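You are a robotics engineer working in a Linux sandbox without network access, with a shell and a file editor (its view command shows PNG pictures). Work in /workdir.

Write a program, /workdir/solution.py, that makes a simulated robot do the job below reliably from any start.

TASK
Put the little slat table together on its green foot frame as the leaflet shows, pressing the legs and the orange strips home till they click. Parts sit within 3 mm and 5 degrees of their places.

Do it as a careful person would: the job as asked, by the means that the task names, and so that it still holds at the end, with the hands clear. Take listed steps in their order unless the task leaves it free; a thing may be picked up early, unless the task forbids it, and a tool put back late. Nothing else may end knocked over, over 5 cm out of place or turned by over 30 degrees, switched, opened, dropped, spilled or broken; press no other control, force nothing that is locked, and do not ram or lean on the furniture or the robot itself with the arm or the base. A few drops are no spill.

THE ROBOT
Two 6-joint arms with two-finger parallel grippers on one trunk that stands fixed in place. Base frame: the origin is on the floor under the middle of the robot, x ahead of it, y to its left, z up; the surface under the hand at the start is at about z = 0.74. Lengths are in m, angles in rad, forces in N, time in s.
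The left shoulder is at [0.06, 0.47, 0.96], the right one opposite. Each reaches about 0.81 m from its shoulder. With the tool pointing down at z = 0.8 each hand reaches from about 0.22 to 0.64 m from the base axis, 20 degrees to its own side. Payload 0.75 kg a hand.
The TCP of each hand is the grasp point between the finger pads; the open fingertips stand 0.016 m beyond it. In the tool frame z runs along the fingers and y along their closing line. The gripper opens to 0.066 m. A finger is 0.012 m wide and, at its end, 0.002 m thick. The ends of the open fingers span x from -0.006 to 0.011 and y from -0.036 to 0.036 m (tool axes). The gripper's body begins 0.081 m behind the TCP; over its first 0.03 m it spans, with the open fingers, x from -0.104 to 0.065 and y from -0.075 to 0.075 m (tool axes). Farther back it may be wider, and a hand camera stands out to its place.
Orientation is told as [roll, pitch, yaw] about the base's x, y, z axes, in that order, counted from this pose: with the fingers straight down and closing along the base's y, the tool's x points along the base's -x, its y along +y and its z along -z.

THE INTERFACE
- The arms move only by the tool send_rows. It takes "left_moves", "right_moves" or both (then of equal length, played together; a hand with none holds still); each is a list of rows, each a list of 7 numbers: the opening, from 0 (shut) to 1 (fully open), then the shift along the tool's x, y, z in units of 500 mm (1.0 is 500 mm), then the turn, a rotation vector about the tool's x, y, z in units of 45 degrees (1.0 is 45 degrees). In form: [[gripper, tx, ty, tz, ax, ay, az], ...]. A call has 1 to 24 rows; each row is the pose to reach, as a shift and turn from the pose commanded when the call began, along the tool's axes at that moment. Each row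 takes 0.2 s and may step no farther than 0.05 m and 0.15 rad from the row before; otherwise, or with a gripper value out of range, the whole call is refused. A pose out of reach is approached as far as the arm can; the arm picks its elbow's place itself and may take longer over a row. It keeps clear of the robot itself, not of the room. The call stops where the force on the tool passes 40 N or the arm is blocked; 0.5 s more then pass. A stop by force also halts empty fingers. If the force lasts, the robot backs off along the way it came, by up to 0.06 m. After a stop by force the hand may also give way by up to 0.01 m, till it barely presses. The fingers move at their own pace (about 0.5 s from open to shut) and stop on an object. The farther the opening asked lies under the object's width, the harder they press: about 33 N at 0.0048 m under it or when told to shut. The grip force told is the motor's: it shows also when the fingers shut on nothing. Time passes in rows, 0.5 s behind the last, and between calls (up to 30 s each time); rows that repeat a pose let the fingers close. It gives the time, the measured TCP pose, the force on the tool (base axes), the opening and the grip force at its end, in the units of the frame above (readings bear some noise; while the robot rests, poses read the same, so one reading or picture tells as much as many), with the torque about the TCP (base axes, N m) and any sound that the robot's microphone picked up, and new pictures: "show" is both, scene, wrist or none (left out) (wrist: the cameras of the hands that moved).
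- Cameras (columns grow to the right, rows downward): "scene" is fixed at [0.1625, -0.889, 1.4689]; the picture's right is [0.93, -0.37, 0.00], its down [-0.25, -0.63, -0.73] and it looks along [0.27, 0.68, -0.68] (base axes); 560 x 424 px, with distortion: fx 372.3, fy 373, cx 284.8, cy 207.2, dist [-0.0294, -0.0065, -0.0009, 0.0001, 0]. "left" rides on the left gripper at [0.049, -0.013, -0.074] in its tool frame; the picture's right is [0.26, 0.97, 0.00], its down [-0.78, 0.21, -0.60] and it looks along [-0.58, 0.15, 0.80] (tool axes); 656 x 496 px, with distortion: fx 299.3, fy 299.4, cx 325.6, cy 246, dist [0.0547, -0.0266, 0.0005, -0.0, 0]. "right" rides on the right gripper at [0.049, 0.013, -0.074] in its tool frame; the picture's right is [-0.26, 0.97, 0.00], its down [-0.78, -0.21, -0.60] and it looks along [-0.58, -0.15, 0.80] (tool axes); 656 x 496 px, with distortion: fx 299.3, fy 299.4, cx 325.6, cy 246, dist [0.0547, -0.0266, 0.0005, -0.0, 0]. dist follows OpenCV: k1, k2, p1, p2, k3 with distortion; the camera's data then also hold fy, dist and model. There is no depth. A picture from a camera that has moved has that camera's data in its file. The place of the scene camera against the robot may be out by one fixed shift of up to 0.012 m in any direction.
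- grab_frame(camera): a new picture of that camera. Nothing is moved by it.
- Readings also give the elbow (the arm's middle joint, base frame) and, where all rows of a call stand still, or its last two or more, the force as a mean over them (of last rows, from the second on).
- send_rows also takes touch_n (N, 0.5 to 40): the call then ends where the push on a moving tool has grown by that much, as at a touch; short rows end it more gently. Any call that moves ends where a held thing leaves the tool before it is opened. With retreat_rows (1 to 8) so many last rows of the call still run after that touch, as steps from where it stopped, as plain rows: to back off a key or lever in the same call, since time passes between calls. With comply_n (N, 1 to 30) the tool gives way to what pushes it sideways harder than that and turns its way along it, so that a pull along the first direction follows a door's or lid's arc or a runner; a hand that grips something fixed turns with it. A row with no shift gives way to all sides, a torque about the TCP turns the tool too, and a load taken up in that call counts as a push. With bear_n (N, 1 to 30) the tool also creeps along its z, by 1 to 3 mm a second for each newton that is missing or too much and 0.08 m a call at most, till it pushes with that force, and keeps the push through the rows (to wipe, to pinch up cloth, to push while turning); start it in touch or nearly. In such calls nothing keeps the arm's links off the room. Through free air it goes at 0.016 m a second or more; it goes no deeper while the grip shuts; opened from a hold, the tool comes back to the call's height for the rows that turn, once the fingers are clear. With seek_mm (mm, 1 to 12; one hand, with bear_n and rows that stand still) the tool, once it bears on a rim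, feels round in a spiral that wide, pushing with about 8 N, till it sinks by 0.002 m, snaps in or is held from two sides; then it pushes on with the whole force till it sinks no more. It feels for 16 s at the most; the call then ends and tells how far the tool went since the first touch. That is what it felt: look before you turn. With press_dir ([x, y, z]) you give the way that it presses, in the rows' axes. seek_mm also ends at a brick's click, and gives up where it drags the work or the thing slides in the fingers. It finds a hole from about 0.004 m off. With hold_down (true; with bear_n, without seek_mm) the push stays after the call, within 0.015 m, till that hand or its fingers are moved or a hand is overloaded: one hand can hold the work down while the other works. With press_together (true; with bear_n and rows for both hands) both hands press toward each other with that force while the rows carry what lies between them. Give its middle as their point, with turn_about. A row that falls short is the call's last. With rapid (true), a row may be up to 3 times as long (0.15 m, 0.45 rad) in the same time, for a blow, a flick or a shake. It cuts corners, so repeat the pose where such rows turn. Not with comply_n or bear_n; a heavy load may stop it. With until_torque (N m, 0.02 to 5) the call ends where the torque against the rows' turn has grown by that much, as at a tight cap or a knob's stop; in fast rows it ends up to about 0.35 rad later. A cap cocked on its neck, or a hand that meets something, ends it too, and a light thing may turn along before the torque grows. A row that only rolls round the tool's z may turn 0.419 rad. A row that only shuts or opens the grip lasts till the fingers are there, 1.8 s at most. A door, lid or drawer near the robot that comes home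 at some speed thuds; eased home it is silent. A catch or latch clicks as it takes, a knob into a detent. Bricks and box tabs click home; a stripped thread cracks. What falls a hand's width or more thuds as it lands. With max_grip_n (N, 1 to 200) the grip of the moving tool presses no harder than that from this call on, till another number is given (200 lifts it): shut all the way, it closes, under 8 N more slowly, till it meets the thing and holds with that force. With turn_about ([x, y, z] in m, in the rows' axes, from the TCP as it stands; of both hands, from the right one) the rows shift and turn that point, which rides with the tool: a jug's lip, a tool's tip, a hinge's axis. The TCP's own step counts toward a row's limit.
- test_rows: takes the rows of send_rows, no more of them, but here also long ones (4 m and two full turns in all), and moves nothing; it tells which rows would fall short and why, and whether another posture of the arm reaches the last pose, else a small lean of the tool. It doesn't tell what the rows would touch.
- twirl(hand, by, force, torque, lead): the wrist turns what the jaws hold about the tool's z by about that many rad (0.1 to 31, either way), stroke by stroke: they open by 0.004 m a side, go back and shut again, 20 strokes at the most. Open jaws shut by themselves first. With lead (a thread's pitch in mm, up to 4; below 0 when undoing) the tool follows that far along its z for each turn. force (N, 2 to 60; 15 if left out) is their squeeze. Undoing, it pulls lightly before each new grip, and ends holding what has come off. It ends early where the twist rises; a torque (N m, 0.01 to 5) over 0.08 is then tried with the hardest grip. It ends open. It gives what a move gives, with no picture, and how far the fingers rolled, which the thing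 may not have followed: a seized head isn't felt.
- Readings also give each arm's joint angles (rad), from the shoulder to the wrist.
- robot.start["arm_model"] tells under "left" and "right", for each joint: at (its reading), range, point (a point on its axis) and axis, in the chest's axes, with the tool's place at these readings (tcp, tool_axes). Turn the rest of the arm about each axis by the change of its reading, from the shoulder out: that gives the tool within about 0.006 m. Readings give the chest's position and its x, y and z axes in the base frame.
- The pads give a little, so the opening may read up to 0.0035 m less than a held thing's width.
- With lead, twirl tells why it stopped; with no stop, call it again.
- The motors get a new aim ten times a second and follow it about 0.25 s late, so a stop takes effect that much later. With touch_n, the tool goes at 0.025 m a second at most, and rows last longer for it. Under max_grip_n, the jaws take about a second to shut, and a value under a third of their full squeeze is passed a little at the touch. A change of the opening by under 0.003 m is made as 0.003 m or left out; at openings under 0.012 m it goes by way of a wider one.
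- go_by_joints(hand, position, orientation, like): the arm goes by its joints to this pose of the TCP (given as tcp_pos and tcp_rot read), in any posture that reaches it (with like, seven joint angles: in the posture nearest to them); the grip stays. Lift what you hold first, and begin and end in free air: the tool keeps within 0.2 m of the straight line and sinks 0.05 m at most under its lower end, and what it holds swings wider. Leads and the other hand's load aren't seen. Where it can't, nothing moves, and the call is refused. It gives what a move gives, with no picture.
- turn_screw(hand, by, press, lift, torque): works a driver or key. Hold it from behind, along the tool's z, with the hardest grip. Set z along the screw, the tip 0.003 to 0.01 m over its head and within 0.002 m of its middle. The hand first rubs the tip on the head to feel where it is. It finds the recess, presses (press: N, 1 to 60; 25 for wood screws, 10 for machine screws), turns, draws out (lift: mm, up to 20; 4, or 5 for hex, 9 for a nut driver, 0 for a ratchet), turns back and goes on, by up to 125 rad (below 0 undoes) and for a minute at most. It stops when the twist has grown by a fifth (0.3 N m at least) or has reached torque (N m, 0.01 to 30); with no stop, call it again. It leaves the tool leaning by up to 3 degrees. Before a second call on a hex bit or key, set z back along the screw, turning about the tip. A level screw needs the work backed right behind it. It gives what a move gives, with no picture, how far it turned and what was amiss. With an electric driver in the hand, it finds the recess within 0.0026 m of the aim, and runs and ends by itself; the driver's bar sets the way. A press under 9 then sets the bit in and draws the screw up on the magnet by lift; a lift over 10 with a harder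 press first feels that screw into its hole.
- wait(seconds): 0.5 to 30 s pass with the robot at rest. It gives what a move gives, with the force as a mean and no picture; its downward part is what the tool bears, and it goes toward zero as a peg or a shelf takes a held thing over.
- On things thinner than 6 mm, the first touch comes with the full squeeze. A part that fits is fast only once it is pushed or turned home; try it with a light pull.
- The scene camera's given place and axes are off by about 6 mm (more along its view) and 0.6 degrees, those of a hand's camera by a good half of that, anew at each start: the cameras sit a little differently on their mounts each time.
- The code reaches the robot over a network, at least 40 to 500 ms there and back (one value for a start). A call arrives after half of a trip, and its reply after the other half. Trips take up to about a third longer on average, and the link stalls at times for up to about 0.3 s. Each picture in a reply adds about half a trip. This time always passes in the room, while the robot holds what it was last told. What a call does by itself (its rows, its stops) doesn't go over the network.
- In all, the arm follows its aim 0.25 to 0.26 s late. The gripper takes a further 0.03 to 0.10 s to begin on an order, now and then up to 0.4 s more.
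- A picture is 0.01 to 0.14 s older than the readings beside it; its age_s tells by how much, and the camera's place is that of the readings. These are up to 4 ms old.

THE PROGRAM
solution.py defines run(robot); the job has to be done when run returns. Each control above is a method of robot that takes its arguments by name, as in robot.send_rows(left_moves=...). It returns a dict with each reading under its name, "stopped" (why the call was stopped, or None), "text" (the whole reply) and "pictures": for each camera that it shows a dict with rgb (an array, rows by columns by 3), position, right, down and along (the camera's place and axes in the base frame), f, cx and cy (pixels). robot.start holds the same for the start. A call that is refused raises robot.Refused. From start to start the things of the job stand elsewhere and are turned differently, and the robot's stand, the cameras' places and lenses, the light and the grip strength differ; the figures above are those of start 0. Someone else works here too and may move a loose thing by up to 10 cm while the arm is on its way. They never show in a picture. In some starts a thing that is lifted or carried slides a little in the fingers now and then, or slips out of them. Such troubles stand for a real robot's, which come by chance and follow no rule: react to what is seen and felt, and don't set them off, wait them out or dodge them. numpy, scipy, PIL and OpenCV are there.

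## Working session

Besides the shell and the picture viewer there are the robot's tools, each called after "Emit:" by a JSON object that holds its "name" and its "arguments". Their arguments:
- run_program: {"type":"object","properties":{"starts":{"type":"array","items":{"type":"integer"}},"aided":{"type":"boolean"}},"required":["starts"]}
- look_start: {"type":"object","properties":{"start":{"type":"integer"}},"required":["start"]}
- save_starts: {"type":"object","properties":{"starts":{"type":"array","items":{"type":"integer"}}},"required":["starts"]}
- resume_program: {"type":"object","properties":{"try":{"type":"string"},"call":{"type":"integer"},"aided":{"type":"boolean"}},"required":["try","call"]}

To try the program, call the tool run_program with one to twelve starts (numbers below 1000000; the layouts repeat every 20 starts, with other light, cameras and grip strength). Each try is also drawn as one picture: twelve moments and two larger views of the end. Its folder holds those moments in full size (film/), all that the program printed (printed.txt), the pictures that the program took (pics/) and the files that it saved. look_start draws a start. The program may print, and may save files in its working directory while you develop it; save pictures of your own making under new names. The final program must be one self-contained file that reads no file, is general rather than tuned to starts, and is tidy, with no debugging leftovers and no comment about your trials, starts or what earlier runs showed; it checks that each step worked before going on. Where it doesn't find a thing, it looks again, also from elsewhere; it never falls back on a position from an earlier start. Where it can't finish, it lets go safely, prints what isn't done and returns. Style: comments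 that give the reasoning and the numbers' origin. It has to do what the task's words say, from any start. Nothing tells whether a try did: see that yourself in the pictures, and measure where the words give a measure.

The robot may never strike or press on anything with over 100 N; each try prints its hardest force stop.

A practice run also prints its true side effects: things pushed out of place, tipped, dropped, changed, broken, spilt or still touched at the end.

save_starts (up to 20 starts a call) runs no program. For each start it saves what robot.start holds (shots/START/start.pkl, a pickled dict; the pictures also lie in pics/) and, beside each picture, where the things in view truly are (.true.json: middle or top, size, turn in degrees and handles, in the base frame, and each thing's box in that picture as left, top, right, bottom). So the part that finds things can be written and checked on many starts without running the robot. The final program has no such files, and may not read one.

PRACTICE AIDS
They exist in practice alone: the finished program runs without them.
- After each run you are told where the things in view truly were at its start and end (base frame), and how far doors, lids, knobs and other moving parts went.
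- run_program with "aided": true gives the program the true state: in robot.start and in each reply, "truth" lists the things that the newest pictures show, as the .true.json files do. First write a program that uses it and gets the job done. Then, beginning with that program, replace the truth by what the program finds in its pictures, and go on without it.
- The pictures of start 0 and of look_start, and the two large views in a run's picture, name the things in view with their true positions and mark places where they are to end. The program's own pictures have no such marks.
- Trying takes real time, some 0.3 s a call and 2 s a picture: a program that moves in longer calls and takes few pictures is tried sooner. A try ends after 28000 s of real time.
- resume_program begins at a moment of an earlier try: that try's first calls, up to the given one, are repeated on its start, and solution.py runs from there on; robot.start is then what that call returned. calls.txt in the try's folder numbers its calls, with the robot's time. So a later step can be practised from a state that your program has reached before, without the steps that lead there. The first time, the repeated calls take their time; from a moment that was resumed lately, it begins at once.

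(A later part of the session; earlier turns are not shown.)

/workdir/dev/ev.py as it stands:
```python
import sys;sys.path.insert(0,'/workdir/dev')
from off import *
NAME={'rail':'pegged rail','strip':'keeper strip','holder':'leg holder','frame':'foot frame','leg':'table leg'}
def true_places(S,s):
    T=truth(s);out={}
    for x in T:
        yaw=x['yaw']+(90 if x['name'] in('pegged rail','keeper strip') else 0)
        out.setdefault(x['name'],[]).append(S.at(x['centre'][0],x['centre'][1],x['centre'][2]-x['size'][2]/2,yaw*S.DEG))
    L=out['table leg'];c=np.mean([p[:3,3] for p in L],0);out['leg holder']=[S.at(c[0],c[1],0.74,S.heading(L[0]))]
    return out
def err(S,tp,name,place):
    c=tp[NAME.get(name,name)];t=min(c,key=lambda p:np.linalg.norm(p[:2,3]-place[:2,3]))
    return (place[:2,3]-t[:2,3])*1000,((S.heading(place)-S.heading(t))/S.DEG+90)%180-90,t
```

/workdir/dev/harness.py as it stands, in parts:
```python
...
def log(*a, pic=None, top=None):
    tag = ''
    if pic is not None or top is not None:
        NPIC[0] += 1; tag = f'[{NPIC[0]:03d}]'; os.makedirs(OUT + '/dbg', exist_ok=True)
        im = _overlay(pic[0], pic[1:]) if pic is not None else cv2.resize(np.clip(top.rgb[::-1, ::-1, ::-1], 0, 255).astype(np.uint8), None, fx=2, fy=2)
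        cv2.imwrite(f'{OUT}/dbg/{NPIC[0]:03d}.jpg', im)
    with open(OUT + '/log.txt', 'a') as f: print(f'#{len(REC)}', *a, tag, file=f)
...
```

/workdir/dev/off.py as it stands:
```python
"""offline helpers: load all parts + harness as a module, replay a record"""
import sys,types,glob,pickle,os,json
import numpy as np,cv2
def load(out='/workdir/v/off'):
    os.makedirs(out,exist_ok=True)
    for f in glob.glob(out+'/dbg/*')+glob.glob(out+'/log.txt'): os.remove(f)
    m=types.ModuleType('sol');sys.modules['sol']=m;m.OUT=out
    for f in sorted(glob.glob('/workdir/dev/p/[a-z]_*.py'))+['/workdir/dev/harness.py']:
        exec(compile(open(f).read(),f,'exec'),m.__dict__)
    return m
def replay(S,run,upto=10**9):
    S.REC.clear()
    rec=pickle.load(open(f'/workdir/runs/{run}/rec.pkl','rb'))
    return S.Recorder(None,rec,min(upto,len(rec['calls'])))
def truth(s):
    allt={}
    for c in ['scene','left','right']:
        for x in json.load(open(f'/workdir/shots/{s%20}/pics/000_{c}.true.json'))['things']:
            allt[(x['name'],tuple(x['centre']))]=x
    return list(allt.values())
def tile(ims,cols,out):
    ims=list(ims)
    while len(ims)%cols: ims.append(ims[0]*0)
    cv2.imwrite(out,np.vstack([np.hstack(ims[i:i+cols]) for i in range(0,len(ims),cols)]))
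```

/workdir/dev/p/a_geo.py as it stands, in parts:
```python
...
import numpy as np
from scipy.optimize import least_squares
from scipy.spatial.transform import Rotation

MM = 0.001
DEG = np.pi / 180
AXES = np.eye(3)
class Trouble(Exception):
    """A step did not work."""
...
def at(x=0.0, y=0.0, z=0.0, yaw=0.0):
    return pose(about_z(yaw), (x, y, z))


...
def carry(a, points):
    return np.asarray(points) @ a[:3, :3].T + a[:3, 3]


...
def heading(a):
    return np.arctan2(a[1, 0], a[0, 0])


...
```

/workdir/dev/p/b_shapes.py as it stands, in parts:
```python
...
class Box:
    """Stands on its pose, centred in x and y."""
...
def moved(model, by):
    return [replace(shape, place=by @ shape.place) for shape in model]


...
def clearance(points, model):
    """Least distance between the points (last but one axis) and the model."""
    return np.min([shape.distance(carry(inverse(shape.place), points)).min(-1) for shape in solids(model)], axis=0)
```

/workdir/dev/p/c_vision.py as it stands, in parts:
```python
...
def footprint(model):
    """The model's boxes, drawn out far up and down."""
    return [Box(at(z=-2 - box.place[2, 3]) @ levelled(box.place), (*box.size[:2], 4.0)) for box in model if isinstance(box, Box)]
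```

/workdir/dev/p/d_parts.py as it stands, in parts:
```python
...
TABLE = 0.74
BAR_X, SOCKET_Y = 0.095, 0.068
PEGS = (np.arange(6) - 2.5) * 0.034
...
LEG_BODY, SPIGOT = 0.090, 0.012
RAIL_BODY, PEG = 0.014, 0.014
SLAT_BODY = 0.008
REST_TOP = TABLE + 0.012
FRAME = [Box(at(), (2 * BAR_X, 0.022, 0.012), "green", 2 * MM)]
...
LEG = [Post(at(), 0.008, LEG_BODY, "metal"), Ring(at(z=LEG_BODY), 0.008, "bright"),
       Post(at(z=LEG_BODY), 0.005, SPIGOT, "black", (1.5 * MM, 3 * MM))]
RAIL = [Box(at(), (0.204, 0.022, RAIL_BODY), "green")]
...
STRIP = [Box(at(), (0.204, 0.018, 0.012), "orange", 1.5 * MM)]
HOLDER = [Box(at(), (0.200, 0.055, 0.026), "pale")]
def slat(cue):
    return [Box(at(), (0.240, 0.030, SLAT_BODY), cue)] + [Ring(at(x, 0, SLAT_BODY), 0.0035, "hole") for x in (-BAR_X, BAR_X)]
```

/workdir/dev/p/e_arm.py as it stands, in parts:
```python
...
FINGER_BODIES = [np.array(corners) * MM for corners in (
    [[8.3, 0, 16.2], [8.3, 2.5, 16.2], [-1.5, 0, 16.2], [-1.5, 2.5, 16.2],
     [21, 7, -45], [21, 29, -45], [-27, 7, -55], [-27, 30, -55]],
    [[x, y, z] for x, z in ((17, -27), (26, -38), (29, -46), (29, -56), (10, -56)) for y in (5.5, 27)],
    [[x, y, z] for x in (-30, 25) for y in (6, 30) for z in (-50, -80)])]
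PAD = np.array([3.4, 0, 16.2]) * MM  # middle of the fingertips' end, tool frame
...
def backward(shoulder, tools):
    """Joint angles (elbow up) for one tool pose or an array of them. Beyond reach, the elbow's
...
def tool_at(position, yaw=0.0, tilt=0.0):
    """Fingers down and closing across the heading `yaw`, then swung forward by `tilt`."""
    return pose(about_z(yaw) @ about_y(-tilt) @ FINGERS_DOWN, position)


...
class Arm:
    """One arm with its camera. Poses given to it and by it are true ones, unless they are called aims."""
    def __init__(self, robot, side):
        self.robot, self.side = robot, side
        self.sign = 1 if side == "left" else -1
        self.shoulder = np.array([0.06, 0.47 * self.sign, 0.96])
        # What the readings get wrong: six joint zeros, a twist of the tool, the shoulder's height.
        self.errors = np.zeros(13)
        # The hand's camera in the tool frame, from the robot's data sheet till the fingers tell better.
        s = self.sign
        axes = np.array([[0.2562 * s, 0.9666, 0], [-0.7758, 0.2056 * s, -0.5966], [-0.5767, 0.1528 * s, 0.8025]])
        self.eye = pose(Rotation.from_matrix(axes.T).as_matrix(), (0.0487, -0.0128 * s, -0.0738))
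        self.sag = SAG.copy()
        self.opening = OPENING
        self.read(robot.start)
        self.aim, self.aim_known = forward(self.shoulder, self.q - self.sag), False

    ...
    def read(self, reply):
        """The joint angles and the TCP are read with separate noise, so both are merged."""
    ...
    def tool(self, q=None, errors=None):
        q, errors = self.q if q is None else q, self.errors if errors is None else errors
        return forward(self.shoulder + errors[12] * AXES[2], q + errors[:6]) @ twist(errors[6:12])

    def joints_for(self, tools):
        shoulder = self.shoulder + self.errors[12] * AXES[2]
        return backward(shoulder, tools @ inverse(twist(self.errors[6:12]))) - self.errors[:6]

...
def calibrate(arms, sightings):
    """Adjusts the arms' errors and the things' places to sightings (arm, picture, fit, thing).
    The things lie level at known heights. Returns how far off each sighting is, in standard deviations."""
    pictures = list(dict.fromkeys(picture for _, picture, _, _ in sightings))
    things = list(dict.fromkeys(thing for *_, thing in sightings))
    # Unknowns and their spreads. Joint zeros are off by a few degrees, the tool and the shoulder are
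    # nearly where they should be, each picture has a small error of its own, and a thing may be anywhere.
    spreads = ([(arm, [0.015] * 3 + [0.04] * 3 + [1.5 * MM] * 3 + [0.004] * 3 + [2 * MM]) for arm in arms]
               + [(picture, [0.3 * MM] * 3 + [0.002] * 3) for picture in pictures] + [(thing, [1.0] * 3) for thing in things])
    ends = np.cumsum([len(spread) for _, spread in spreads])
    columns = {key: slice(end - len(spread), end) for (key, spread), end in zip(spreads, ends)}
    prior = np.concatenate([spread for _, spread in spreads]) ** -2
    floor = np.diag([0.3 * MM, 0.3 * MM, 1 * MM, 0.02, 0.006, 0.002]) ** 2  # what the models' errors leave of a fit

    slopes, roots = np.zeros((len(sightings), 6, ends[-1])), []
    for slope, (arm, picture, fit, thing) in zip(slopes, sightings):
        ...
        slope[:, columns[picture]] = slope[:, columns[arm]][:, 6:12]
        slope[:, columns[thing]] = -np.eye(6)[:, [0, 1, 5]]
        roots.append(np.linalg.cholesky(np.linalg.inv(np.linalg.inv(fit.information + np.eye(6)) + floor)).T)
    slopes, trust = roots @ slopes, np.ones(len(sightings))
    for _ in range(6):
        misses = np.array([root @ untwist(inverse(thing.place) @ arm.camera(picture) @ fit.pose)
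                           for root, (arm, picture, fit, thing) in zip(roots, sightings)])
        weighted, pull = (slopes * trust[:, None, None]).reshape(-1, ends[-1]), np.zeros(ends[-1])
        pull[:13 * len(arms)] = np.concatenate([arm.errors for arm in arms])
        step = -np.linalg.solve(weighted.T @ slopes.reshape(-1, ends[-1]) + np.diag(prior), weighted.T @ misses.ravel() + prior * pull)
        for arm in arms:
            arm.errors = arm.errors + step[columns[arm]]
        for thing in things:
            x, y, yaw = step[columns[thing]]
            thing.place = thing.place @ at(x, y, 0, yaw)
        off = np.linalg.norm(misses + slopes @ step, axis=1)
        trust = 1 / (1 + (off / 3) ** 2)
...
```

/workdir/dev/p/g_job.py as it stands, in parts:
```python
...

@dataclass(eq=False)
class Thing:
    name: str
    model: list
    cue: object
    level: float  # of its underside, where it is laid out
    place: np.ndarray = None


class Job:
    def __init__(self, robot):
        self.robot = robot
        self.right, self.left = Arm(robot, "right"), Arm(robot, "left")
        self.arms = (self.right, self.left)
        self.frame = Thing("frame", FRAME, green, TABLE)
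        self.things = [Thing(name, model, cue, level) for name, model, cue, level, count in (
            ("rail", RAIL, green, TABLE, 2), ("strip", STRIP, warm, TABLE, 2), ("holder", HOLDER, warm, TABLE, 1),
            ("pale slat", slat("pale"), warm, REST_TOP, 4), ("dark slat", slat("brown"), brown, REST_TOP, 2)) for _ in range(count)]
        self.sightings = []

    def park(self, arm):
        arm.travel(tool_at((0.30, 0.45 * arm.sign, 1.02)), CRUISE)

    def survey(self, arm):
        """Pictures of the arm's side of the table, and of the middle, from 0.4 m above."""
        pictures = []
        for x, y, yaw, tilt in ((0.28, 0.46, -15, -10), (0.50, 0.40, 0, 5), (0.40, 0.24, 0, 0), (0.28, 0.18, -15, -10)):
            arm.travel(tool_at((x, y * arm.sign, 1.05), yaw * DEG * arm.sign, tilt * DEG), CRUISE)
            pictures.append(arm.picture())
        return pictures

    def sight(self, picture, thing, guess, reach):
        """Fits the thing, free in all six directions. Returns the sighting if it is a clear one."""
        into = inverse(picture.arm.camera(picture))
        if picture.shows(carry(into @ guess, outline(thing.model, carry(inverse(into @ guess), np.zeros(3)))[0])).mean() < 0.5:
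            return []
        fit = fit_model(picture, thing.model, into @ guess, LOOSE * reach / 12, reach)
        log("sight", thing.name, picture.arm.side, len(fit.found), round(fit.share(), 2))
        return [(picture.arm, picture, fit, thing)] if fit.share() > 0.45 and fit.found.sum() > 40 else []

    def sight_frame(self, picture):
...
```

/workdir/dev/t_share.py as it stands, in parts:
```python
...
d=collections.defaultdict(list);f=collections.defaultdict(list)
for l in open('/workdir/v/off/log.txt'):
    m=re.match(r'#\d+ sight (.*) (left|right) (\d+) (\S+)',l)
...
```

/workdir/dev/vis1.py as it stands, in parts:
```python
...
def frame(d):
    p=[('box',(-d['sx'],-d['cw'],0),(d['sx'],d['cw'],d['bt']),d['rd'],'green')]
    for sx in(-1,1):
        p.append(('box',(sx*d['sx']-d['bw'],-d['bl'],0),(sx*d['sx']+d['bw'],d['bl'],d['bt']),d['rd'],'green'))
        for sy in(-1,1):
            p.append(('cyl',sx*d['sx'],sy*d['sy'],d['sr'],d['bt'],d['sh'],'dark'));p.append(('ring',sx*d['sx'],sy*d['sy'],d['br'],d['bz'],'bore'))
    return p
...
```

```bash
cd /workdir; python - <<'E'
p='dev/p/e_arm.py';s=open(p).read()
s=s.replace('''six joint zeros, a twist of the tool, the shoulder's height.
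        self.errors = np.zeros(13)''','''six joint zeros, a twist of the tool, the shoulder's place.
        self.errors = np.zeros(15)''')
s=s.replace("self.shoulder + errors[12] * AXES[2]","self.shoulder + errors[12:]")
s=s.replace('''        shoulder = self.shoulder + self.errors[12] * AXES[2]
        return backward(shoulder, tools''','''        return backward(self.shoulder + self.errors[12:], tools''')
s=s.replace("[0.004] * 3 + [2 * MM]) for arm in arms]","[0.004] * 3 + [8 * MM, 3 * MM, 2 * MM]) for arm in arms]").replace("pull[:13 * len(arms)]","pull[:15 * len(arms)]")
s=s.replace('''Joint zeros are off by a few degrees, the tool and the shoulder are
    # nearly where they should be,''','''Joint zeros are off by a few degrees, the tool and the shoulder by
    # millimetres,''')
open(p,'w').write(s)
E
cat > dev/p/f_plan.py <<'E'
# ---------------------------------------------------------------- holds and places

def lattice(*ranges):
    return np.array(list(itertools.product(*(np.linspace(a, b, 2 + int((b - a) / 20)) for a, b in ranges)))) * MM


# The hand behind its fingers, in the tool frame (mm): slider, the housing opposite the camera, camera, wrist.
HAND_POINTS = np.vstack([lattice((-25, 25), (-75, 75), (-100, -81)), lattice((-104, -20), (-30, 30), (-113, -95)),
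                         lattice((25, 70), (-30, 30), (-98, -60)), lattice((-35, 35), (-35, 35), (-240, -130))[::2]])
FINGER_POINTS = np.vstack([np.linspace(FINGER_BODIES[0][:4], FINGER_BODIES[0][4:], 9).reshape(-1, 3), FINGER_BODIES[1]])
# The slab that carries the arms overhangs the table's near edge.
PLATFORM_EDGE = 0.175
PLATFORM = [Box(at(PLATFORM_EDGE - 0.2), (0.4, 1.22, 0.84))]
# The room that the finished table takes up.
FINISHED = [Box(at(), (0.240, 0.204, RAIL_SEAT + RAIL_BODY + SLAT_BODY + 0.012))]


def holds(places, tilts, depth):
    """Tool poses in a part's frame, each with a cost. `places` are the fingertips' (x, z, cost); with
    `depth`, z is that of the fingertips' lowest corner. The camera sees best with little tilt."""
    return [(tool_at((x, 0, z + depth * abs(np.sin(tilt * DEG))), 0, tilt * DEG) @ at(*-PAD), cost + (tilt / 30) ** 2)
            for x, z, cost in places for tilt in tilts]


@dataclass(frozen=True, eq=False)
class Kind:
    name: str
    model: list
    cue: object
    level: float   # of its underside, where it is laid out
    width: float   # between the fingers
    holds: list
    turns: tuple = (0, np.pi)  # about z, that leave it looking the same


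# Long parts are held toward the camera's end, so that this end is in the picture (it shows 54 mm
# behind the TCP). The fingertips stay 1.5 to 3 mm above the underside. A leg is held at half height.
TILTS, TIP = range(-10, 36, 5), 4.9 * MM
SLAT_HOLDS = holds([(-0.068, 1.5 * MM, 0), (-0.056, 1.5 * MM, 0.5)], TILTS, TIP)
FOOT = Kind("foot frame", FRAME, green, TABLE, 0.022, holds([(0, 2.5 * MM, 0), (-0.02, 2.5 * MM, 0.7), (-0.04, 2.5 * MM, 2)], TILTS, TIP))
LEGS = Kind("leg", LEG, None, TABLE + 0.006, 0.016, holds([(0, 0.048, 0), (0, 0.058, 0.4)], range(0, 41, 5), 0), tuple(np.arange(0, 360, 15) * DEG))
RAILS = Kind("rail", RAIL, green, TABLE, 0.022, holds([(-0.050, 3 * MM, 0), (-0.034, 3 * MM, 0.5)], TILTS, TIP))
STRIPS = Kind("strip", STRIP, warm, TABLE, 0.018, holds([(-0.060, 3 * MM, 0), (-0.050, 3 * MM, 0.5)], TILTS, TIP))
PALE_SLATS = Kind("pale slat", slat("pale"), warm, REST_TOP, 0.030, SLAT_HOLDS)
DARK_SLATS = Kind("dark slat", slat("brown"), brown, REST_TOP, 0.030, SLAT_HOLDS)
LEG_HOLDER = Kind("leg holder", HOLDER, warm, TABLE, 0.055, [])

# The leaflet's steps in their order: what goes where, in the foot frame's frame.
STEPS = [(LEGS, [at(x, y, LEG_SEAT) for x in (-BAR_X, BAR_X) for y in (-SOCKET_Y, SOCKET_Y)]),
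         (RAILS, [at(x, 0, RAIL_SEAT, np.pi / 2) for x in (-BAR_X, BAR_X)]),
         (DARK_SLATS, [at(0, y, RAIL_SEAT + RAIL_BODY) for y in PEGS[[0, -1]]]),
         (PALE_SLATS, [at(0, y, RAIL_SEAT + RAIL_BODY) for y in PEGS[1:-1]]),
         (STRIPS, [at(x, 0, RAIL_SEAT + RAIL_BODY + SLAT_BODY, np.pi / 2) for x in (-BAR_X, BAR_X)])]
MARGIN = 7 * MM  # between an open finger and the part


def hold_costs(arm, kind, places, obstacles=(), choices=None):
    """What it costs to have the part at each of the places, by [place, hold, turn]: nothing with the
    joints well within their ranges and the hand well clear, and infinitely much where it cannot be done."""
    choices = kind.holds if choices is None else choices
    tools = (np.reshape(places, (-1, 1, 1, 4, 4)) @ np.array([at(yaw=turn) for turn in kind.turns])
             @ np.array([hold for hold, _ in choices])[:, None])
    spare = np.minimum(arm.spare(tools), arm.spare(at(z=0.04) @ tools) + 0.04)
    costs = np.where(spare > 0.05, 3 * np.exp(-np.maximum(spare, 0) / 0.12), np.inf)
    costs += (arm.joints_for(tools)[..., 5] / 2.5) ** 2  # of two ways round, the one with less twist of the wrist
    possible = np.isfinite(costs)
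    if obstacles and possible.any():
        finger = FINGER_POINTS + [0, kind.width / 2 + MARGIN, 0]
        for points, least in ((np.vstack([finger, finger * [1, -1, 1]]), 2 * MM), (HAND_POINTS, 10 * MM)):
            room = clearance(points @ np.swapaxes(tools[possible][:, :3, :3], 1, 2) + tools[possible][:, None, :3, 3], obstacles) - least
            costs[possible] += np.where(room > 0, 2 * np.exp(-np.maximum(room, 0) / least), np.inf)
    return costs


def best_hold(kind, pick_costs, place_costs):
    """Cost, hold and the turns at the two ends of the cheapest way to carry a part."""
    total = pick_costs.min(-1) + place_costs.min(-1) + [cost for _, cost in kind.holds]
    best = total.argmin()
    return total[best], kind.holds[best][0], kind.turns[pick_costs[best].argmin()], kind.turns[place_costs[best].argmin()]


def rim(model, spacing=0.012):
    """Points round the model's boxes."""
    points = []
    for box in model:
        if isinstance(box, Box):
            corners = np.array([[-1, -1, 0], [1, -1, 0], [1, 1, 0], [-1, 1, 0], [-1, -1, 0]]) * box.size / 2
            for a, b in zip(corners, corners[1:]):
                points.append(carry(box.place, np.linspace(a, b, 2 + int(np.linalg.norm(b - a) / spacing))))
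    return np.vstack(points)


E
python - <<'E'
p='/workdir/dev/p/d_parts.py';s=open(p).read()
s=s.replace("RAIL_BODY, PEG =","LEG_SEAT = 0.012\nRAIL_SEAT = LEG_SEAT + LEG_BODY\nRAIL_BODY, PEG =")
open(p,'w').write(s)
E
cat > dev/t_plan.py <<'E'
import sys,time;sys.path.insert(0,'/workdir/dev')
from ev import *
S=load();r=replay(S,'011_start100');R,L=S.Arm(r,'right'),S.Arm(r,'left');DEG=S.DEG;at=S.at
K={'pegged rail':S.RAILS,'keeper strip':S.STRIPS,'pale slat':S.PALE_SLATS,'dark slat':S.DARK_SLATS,'table leg':S.LEGS,'leg holder':S.LEG_HOLDER}
C=np.array([at(x,y,S.TABLE,a*DEG) for x in np.arange(.30,.53,.015) for y in np.arange(-.16,.14,.015) for a in range(0,180,10)])
t=time.time();PC={}
for kind,seats in S.STEPS:
    arm=L if 'slat' in kind.name else R
    PC[kind]=np.stack([S.hold_costs(arm,kind,C@s).min(-1) for s in seats],1)
print(len(C),time.time()-t);pickle.dump((C,{k.name:v for k,v in PC.items()}),open('/tmp/pc.pkl','wb'))
tot=sum((PC[k]+[c for _,c in k.holds]).min(-1).sum(1) for k,_ in S.STEPS)
T=tot.reshape(16,20,18)
print('     '+' '.join('%5.0f'%(y*1000) for y in np.arange(-.16,.14,.015)[::2]))
for i,x in list(enumerate(np.arange(.30,.53,.015)))[::2]: print('%.2f'%x,' '.join('%2.0f/%-2d'%(min(99,T[i,j].min()),T[i,j].argmin()) for j in range(0,20,2)))
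print(T[4,10].round(0))
E
python dev/t_plan.py
```

```text
6048 37.84474039077759Traceback (most recent call last):
  File "/workdir/dev/t_plan.py", line 12, in <module>
    T=tot.reshape(16,20,18)
ValueError: cannot reshape array of size 6048 into shape (16,20,18)
```

```bash
cd /workdir; cat > /tmp/t.py <<'E'
import sys,time;sys.path.insert(0,'/workdir/dev')
from ev import *
S=load();C,PC=pickle.load(open('/tmp/pc.pkl','rb'))
tot=sum((PC[k.name]+[c for _,c in k.holds]).min(-1).sum(1) for k,_ in S.STEPS)
T=tot.reshape(16,21,18)
print('     '+' '.join('%5.0f'%(y*1000) for y in np.arange(-.16,.14,.015)[::2]))
for i,x in list(enumerate(np.arange(.30,.53,.015)))[::2]: print('%.2f'%x,' '.join('%2.0f/%-2d'%(min(99,T[i,j].min()),T[i,j].argmin()) for j in range(0,21,2)))
print(T[4,10].round(0));print(T[8,8].round(0))
E
python /tmp/t.py
```

```text
      -160  -130  -100   -70   -40   -10    20    50    80   110   140
0.30  3/11  2/12  1/12  1/13  1/13  1/14  2/14  3/14  5/15  7/15 99/0 
0.33  4/12  2/12  1/12  1/13  1/13  2/13  2/14  4/14  5/15  8/15 99/0 
0.36  4/12  3/12  2/12  2/12  2/13  2/14  3/14  4/14  7/15 99/0  99/0 
0.39  6/12  4/12  3/12  2/13  2/13  3/14  4/14  6/14  8/15 99/0  99/0 
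0.42  7/12  5/12  4/12  3/13  3/13  4/13  5/14  7/14 99/0  99/0  99/0 
0.45  9/12  7/12  5/13  4/13  4/13  5/13  7/14 99/0  99/0  99/0  99/0 
0.48 12/12  9/13  7/13  6/13  6/13  7/13 10/14 99/0  99/0  99/0  99/0 
0.51 99/0  12/13 10/13  9/13  9/13 11/14 99/0  99/0  99/0  99/0  99/0 
[ 6. inf inf inf inf inf inf inf inf  6.  4.  3.  2.  2.  2.  2.  3.  4.]
[inf inf inf inf inf inf inf inf 14.  7.  5.  4.  3.  3.  3.  4.  5.  7.]
```

```bash
cd /workdir; python - <<'E'
p='dev/p/f_plan.py';s=open(p).read()
a=s.index('def hold_costs(')
s=s[:a]+'''@dataclass(eq=False)
class Thing:
    kind: Kind
    place: np.ndarray = None

    def shapes(self):
        return moved(self.kind.model, self.place)


def tools_for(kind, places):
    """Tool poses that hold the part at the places, by [place, hold, turn]."""
    return (np.reshape(places, (-1, 1, 1, 4, 4)) @ np.array([at(yaw=turn) for turn in kind.turns])
            @ np.array([hold for hold, _ in kind.holds])[:, None])


def reach_costs(arm, tools):
    """Nothing with the joints well within their ranges, also 4 cm higher up; infinite beyond them."""
    spare = np.minimum(arm.spare(tools), arm.spare(at(z=0.04) @ tools) + 0.04)
    twisted = (arm.joints_for(tools)[..., 5] / 2.5) ** 2
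    return np.where(spare > 0.05, 3 * np.exp(-np.maximum(spare, 0) / 0.12), np.inf) + twisted


def with_room(costs, kind, tools, obstacles):
    """Adds nothing where the open hand is well clear of the obstacles, and infinity where it is not clear."""
    costs, possible = costs.copy(), np.isfinite(costs)
    if possible.any():
        finger, tools = FINGER_POINTS + [0, kind.width / 2 + MARGIN, 0], tools[possible]
        for points, least in ((np.vstack([finger, finger * [1, -1, 1]]), 2 * MM), (HAND_POINTS, 10 * MM)):
            room = clearance(points @ np.swapaxes(tools[:, :3, :3], 1, 2) + tools[:, None, :3, 3], obstacles) - least
            costs[possible] += np.where(room > 0, 2 * np.exp(-np.maximum(room, 0) / least), np.inf)
    return costs


def hold_costs(arm, kind, place, obstacles):
    """The cost of each hold and turn on a part at this place."""
    tools = tools_for(kind, place)[0]
    return with_room(reach_costs(arm, tools), kind, tools, [*PLATFORM, *obstacles])


def carry_costs(kind, pick_costs, place_costs):
    """The cost of each hold, with the part turned the best way at either end."""
    return pick_costs.min(-1) + place_costs.min(-1) + [cost for _, cost in kind.holds]


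def rim(model, spacing=0.012):
    """Points round the model's boxes."""
    points = []
    for box in model:
        if isinstance(box, Box):
            corners = np.array([[-1, -1, 0], [1, -1, 0], [1, 1, 0], [-1, 1, 0], [-1, -1, 0]]) * box.size / 2
            for a, b in zip(corners, corners[1:]):
                points.append(carry(box.place, np.linspace(a, b, 2 + int(np.linalg.norm(b - a) / spacing))))
    return np.vstack(points)


def spread_out(points, places):
    return points @ np.swapaxes(places[:, :3, :3], 1, 2) + places[:, None, :3, 3]


class Ground:
    """The part of the table that is known to be there and free of strange things: what the kit's
    parts enclose as they are laid out, and 15 mm more."""

    def __init__(self, things):
        self.sides = ConvexHull(np.vstack([rim(thing.shapes()) for thing in things])[:, :2]).equations

    def bears(self, points):
        return (points[..., :2] @ self.sides[:, :2].T + self.sides[:, 2] < 15 * MM).all((-1, -2))


def others(things, but):
    return [shape for thing in things if thing not in but for shape in thing.shapes()]


def choose_site(arms, frame, things, ground):
    """Where to build the table. Both arms must reach every seat, and each part has to be taken from
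    beside the growing table. Returns the foot frame's place, and the rails and strips in its way."""
    right, left = arms
    bars = [thing for thing in things if thing.kind in (RAILS, STRIPS)]
    sites = np.array([at(x, y, TABLE, yaw * DEG) for x in np.arange(0.32, 0.50, 0.012)
                      for y in np.arange(-0.17, 0.09, 0.012) for yaw in range(90, 181, 10)])
    sites = sites[ground.bears(spread_out(rim(FRAME, 1), sites))]
    edge = spread_out(rim(FINISHED), sites)
    sites = sites[clearance(edge, footprint([*PLATFORM, *others(things, bars)])) > 12 * MM]
    totals = np.zeros(len(sites))
    in_way = [[] for _ in sites]
    for kind, seats in STEPS[1:]:
        arm = right if kind in (RAILS, STRIPS) else left
        placing = np.max([reach_costs(arm, tools_for(kind, sites @ seat)).min(-1, keepdims=True) for seat in seats], axis=0)
        for thing in (thing for thing in things if thing.kind is kind):
            tools = tools_for(kind, thing.place)[0]
            picking = hold_costs(arm, kind, thing.place, others(things, [thing, *(t for t in things if t.kind is LEGS)]))
            for k in np.flatnonzero(np.isfinite(totals)):
                table = moved(FINISHED, sites[k])
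                cost = carry_costs(kind, with_room(picking + placing[k], kind, tools, table), 0 * placing[k]).min()
                if cost == np.inf or clearance(rim(thing.shapes()), footprint(table)) < 8 * MM:
                    cost = placing[k].min() + (8 if thing in bars else 40)  # it has to be laid elsewhere first
                    in_way[k].append(thing)
                totals[k] += cost
    for k in np.argsort(totals):
        around = others(things, in_way[k])
        for arm in arms:
            costs = carry_costs(FOOT, hold_costs(arm, FOOT, frame.place, around), hold_costs(arm, FOOT, sites[k], around))
            if np.isfinite(totals[k] + costs.min()):
                log("site", len(sites), round(totals[k], 1), arm.side, round(costs.min(), 1), int((totals < totals[k]).sum()))
                return sites[k], in_way[k]
    raise Trouble("there is no room to build the table")


'''
open(p,'w').write(s)
p='dev/p/a_geo.py';s=open(p).read()
s=s.replace("from scipy.optimize import least_squares\n","from scipy.spatial import ConvexHull\n")
open(p,'w').write(s)
p='dev/p/g_job.py';s=open(p).read()
a=s.index('@dataclass(eq=False)');b=s.index('class Job')
s=s[:a]+s[b:]
open(p,'w').write(s)
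E
cat > dev/t_plan.py <<'E'
import sys,time;sys.path.insert(0,'/workdir/dev')
from ev import *
S=load('/workdir/v/off'+sys.argv[1]);r=replay(S,'011_start100');R,L=S.Arm(r,'right'),S.Arm(r,'left');DEG=S.DEG;at=S.at
K={'pegged rail':S.RAILS,'keeper strip':S.STRIPS,'pale slat':S.PALE_SLATS,'dark slat':S.DARK_SLATS,'table leg':S.LEGS,'leg holder':S.LEG_HOLDER}
S.log=lambda *a,**k:print(*a,end=' ')
for s in range(int(sys.argv[1]),20,2):
    tp=true_places(S,s);things=[S.Thing(K[n],p) for n in K for p in tp[n]];frame=S.Thing(S.FOOT,tp['foot frame'][0]);t=time.time()
    print(s,end=' ')
    try: site,way=S.choose_site((R,L),frame,things,S.Ground([frame,*things]))
    except S.Trouble as e: print(e);continue
    print(site[:2,3],round(S.heading(site)/DEG),[w.kind.name for w in way],'%.0fs'%(time.time()-t),flush=True)
    im=np.full((330,650,3),255,np.uint8);px=lambda P:np.c_[325-P[:,1]*500,(0.78-P[:,0])*500].astype(np.int32)
    for th in things+[frame]:
        for b in th.shapes():
            if isinstance(b,S.Box): cv2.polylines(im,[px(S.rim([b],1))],True,(0,0,255) if th in way else (180,180,180) if th is frame else (0,0,0))
    cv2.polylines(im,[px(S.rim(S.moved(S.FINISHED,site),1))],True,(255,0,0));cv2.putText(im,str(s),(5,25),0,1,(0,0,0),2);cv2.imwrite(f'/tmp/pl{s:02d}.png',im[40:,40:])
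E
rm -f /tmp/pl*.png; (OMP_NUM_THREADS=1 timeout 500 python dev/t_plan.py 0 > /tmp/o0 2>&1 &  OMP_NUM_THREADS=1 timeout 500 python dev/t_plan.py 1 > /tmp/o1 2>&1; wait); cat /tmp/o0 /tmp/o1 | sort -n
```

```text
                                                   ~~~~~~~~^^^^^^^^^^^^^^^^^
                                                   ~~~~~~~~^^^^^^^^^^^^^^^^^
                                       ~~~^^^^^^^^^^^^^^^^
                                       ~~~^^^^^^^^^^^^^^^^
           ~~~~~~~~~^^^^^^^^
           ~~~~~~~~~^^^^^^^^
           ~~~~~~~~~~~~~~~^^^^^^^^^^^^^^^^^^^^^^^^^^^^^^^^^^^^^^^
           ~~~~~~~~~~~~~~~^^^^^^^^^^^^^^^^^^^^^^^^^^^^^^^^^^^^^^^
    return _nx.concatenate(arrs, 0, dtype=dtype, casting=casting)
    return _nx.concatenate(arrs, 0, dtype=dtype, casting=casting)
    return np.vstack(points)
    return np.vstack(points)
    self.sides = ConvexHull(np.vstack([rim(thing.shapes()) for thing in things])[:, :2]).equations
    self.sides = ConvexHull(np.vstack([rim(thing.shapes()) for thing in things])[:, :2]).equations
    try: site,way=S.choose_site((R,L),frame,things,S.Ground([frame,*things]))
    try: site,way=S.choose_site((R,L),frame,things,S.Ground([frame,*things]))
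  File "/workdir/dev/p/f_plan.py", line 109, in rim
  File "/workdir/dev/p/f_plan.py", line 109, in rim
  File "/workdir/dev/p/f_plan.py", line 121, in __init__
  File "/workdir/dev/p/f_plan.py", line 121, in __init__
  File "/workdir/dev/t_plan.py", line 9, in <module>
  File "/workdir/dev/t_plan.py", line 9, in <module>
0 Traceback (most recent call last):
ValueError: need at least one array to concatenate
ValueError: need at least one array to concatenate
1 Traceback (most recent call last):
```

```bash
cd /workdir; python - <<'E'
p='dev/p/f_plan.py';s=open(p).read()
s=s.replace("ConvexHull(np.vstack([rim(thing.shapes()) for thing in things])[:, :2])","ConvexHull(rim(others(things, []))[:, :2])")
s=s.replace('''def others(things, but):
    return [shape for thing in things if thing not in but for shape in thing.shapes()]


''','').replace('''def tools_for(kind''','''def others(things, but):
    return [shape for thing in things if thing not in but for shape in thing.shapes()]


def tools_for(kind''')
a=s.index('    totals = np.zeros(len(sites))');b=s.index('    raise Trouble("there is no room')
s=s[:a]+'''    loads = []  # for each rail, slat and strip: the costs of taking it, and by site those of seating it
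    for kind, seats in STEPS[1:]:
        arm = right if kind in (RAILS, STRIPS) else left
        placing = np.max([reach_costs(arm, tools_for(kind, sites @ seat)).min(-1, keepdims=True) for seat in seats], axis=0)
        around = [thing for thing in things if thing.kind is not LEGS]
        loads += [(thing, hold_costs(arm, kind, thing.place, others(around, [thing])), placing) for thing in things if thing.kind is kind]
    best = (np.inf, None, None)
    bounds = sum(placing.min((1, 2)) for *_, placing in loads)
    for k in np.argsort(bounds):
        total, in_way, table = bounds[k], [], moved(FINISHED, sites[k])
        for thing, picking, placing in loads:
            if total >= best[0]:
                break
            costs, room = picking + placing[k], clearance(rim(thing.shapes()), footprint(table))
            if room < 0.12:
                costs = with_room(costs, thing.kind, tools_for(thing.kind, thing.place)[0], table)
            cost = carry_costs(thing.kind, costs, np.zeros(1)).min() - placing[k].min()
            if cost == np.inf or room < 8 * MM:
                in_way.append(thing)
                cost = 8 if thing in bars else 20  # it has to be laid elsewhere first
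            total += cost
        if total < best[0]:
            around = others(things, in_way)
            total += min(carry_costs(FOOT, hold_costs(arm, FOOT, frame.place, around), hold_costs(arm, FOOT, sites[k], around)).min()
                         for arm in arms)
            best = min(best, (total, sites[k], in_way), key=lambda choice: choice[0])
    if best[1] is not None:
        log("site", len(sites), round(best[0], 1))
        return best[1:]
'''+s[b:]
open(p,'w').write(s)
E
cat > dev/plan.sh <<'E'
cd /workdir; rm -f /tmp/pl*.png; (OMP_NUM_THREADS=1 timeout 500 python dev/t_plan.py 0 > /tmp/o0 2>&1 &  OMP_NUM_THREADS=1 timeout 500 python dev/t_plan.py 1 > /tmp/o1 2>&1; wait); if grep -q Traceback /tmp/o0; then tail -5 /tmp/o0; else cat /tmp/o0 /tmp/o1 | sort -n; fi
python -c "
import sys;sys.path.insert(0,'dev');from off import *
tile([cv2.resize(cv2.imread(f),None,fx=.6,fy=.6,interpolation=cv2.INTER_AREA) for f in sorted(glob.glob('/tmp/pl*.png'))],4,'v/t.png')"
E
bash dev/plan.sh
```

```text
0 site 1227 17.9 [ 0.38  -0.074] 130 ['strip'] 4s
1 site 909 9.8 [0.428 0.082] 140 [] 3s
2 site 902 13.0 [ 0.44  -0.002] 130 [] 4s
3 site 511 11.1 [0.368 0.01 ] 150 [] 3s
4 site 445 21.5 [ 0.488 -0.086] 120 [] 2s
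5 site 631 11.0 [0.344 0.01 ] 160 [] 5s
6 site 644 10.5 [ 0.344 -0.074] 110 [] 3s
7 site 565 18.1 [ 0.38  -0.098] 120 ['strip'] 2s
8 site 1228 12.2 [0.368 0.022] 160 [] 12s
9 site 323 16.3 [0.38 0.01] 150 [] 2s
10 site 475 12.3 [0.452 0.022] 140 [] 1s
11 site 344 18.8 [ 0.476 -0.002] 150 ['strip'] 1s
12 site 1371 8.6 [0.416 0.022] 150 [] 5s
13 site 950 13.0 [ 0.32  -0.038] 100 [] 5s
14 site 557 16.8 [0.356 0.07 ] 150 ['strip'] 3s
15 site 410 15.7 [ 0.428 -0.002] 130 [] 2s
16 site 290 19.7 [ 0.332 -0.062] 110 ['rail'] 2s
17 site 995 11.3 [ 0.404 -0.038] 140 [] 6s
18 site 365 19.6 [ 0.344 -0.11 ] 110 ['strip'] 1s
19 site 747 12.7 [0.344 0.07 ] 160 [] 3s
```

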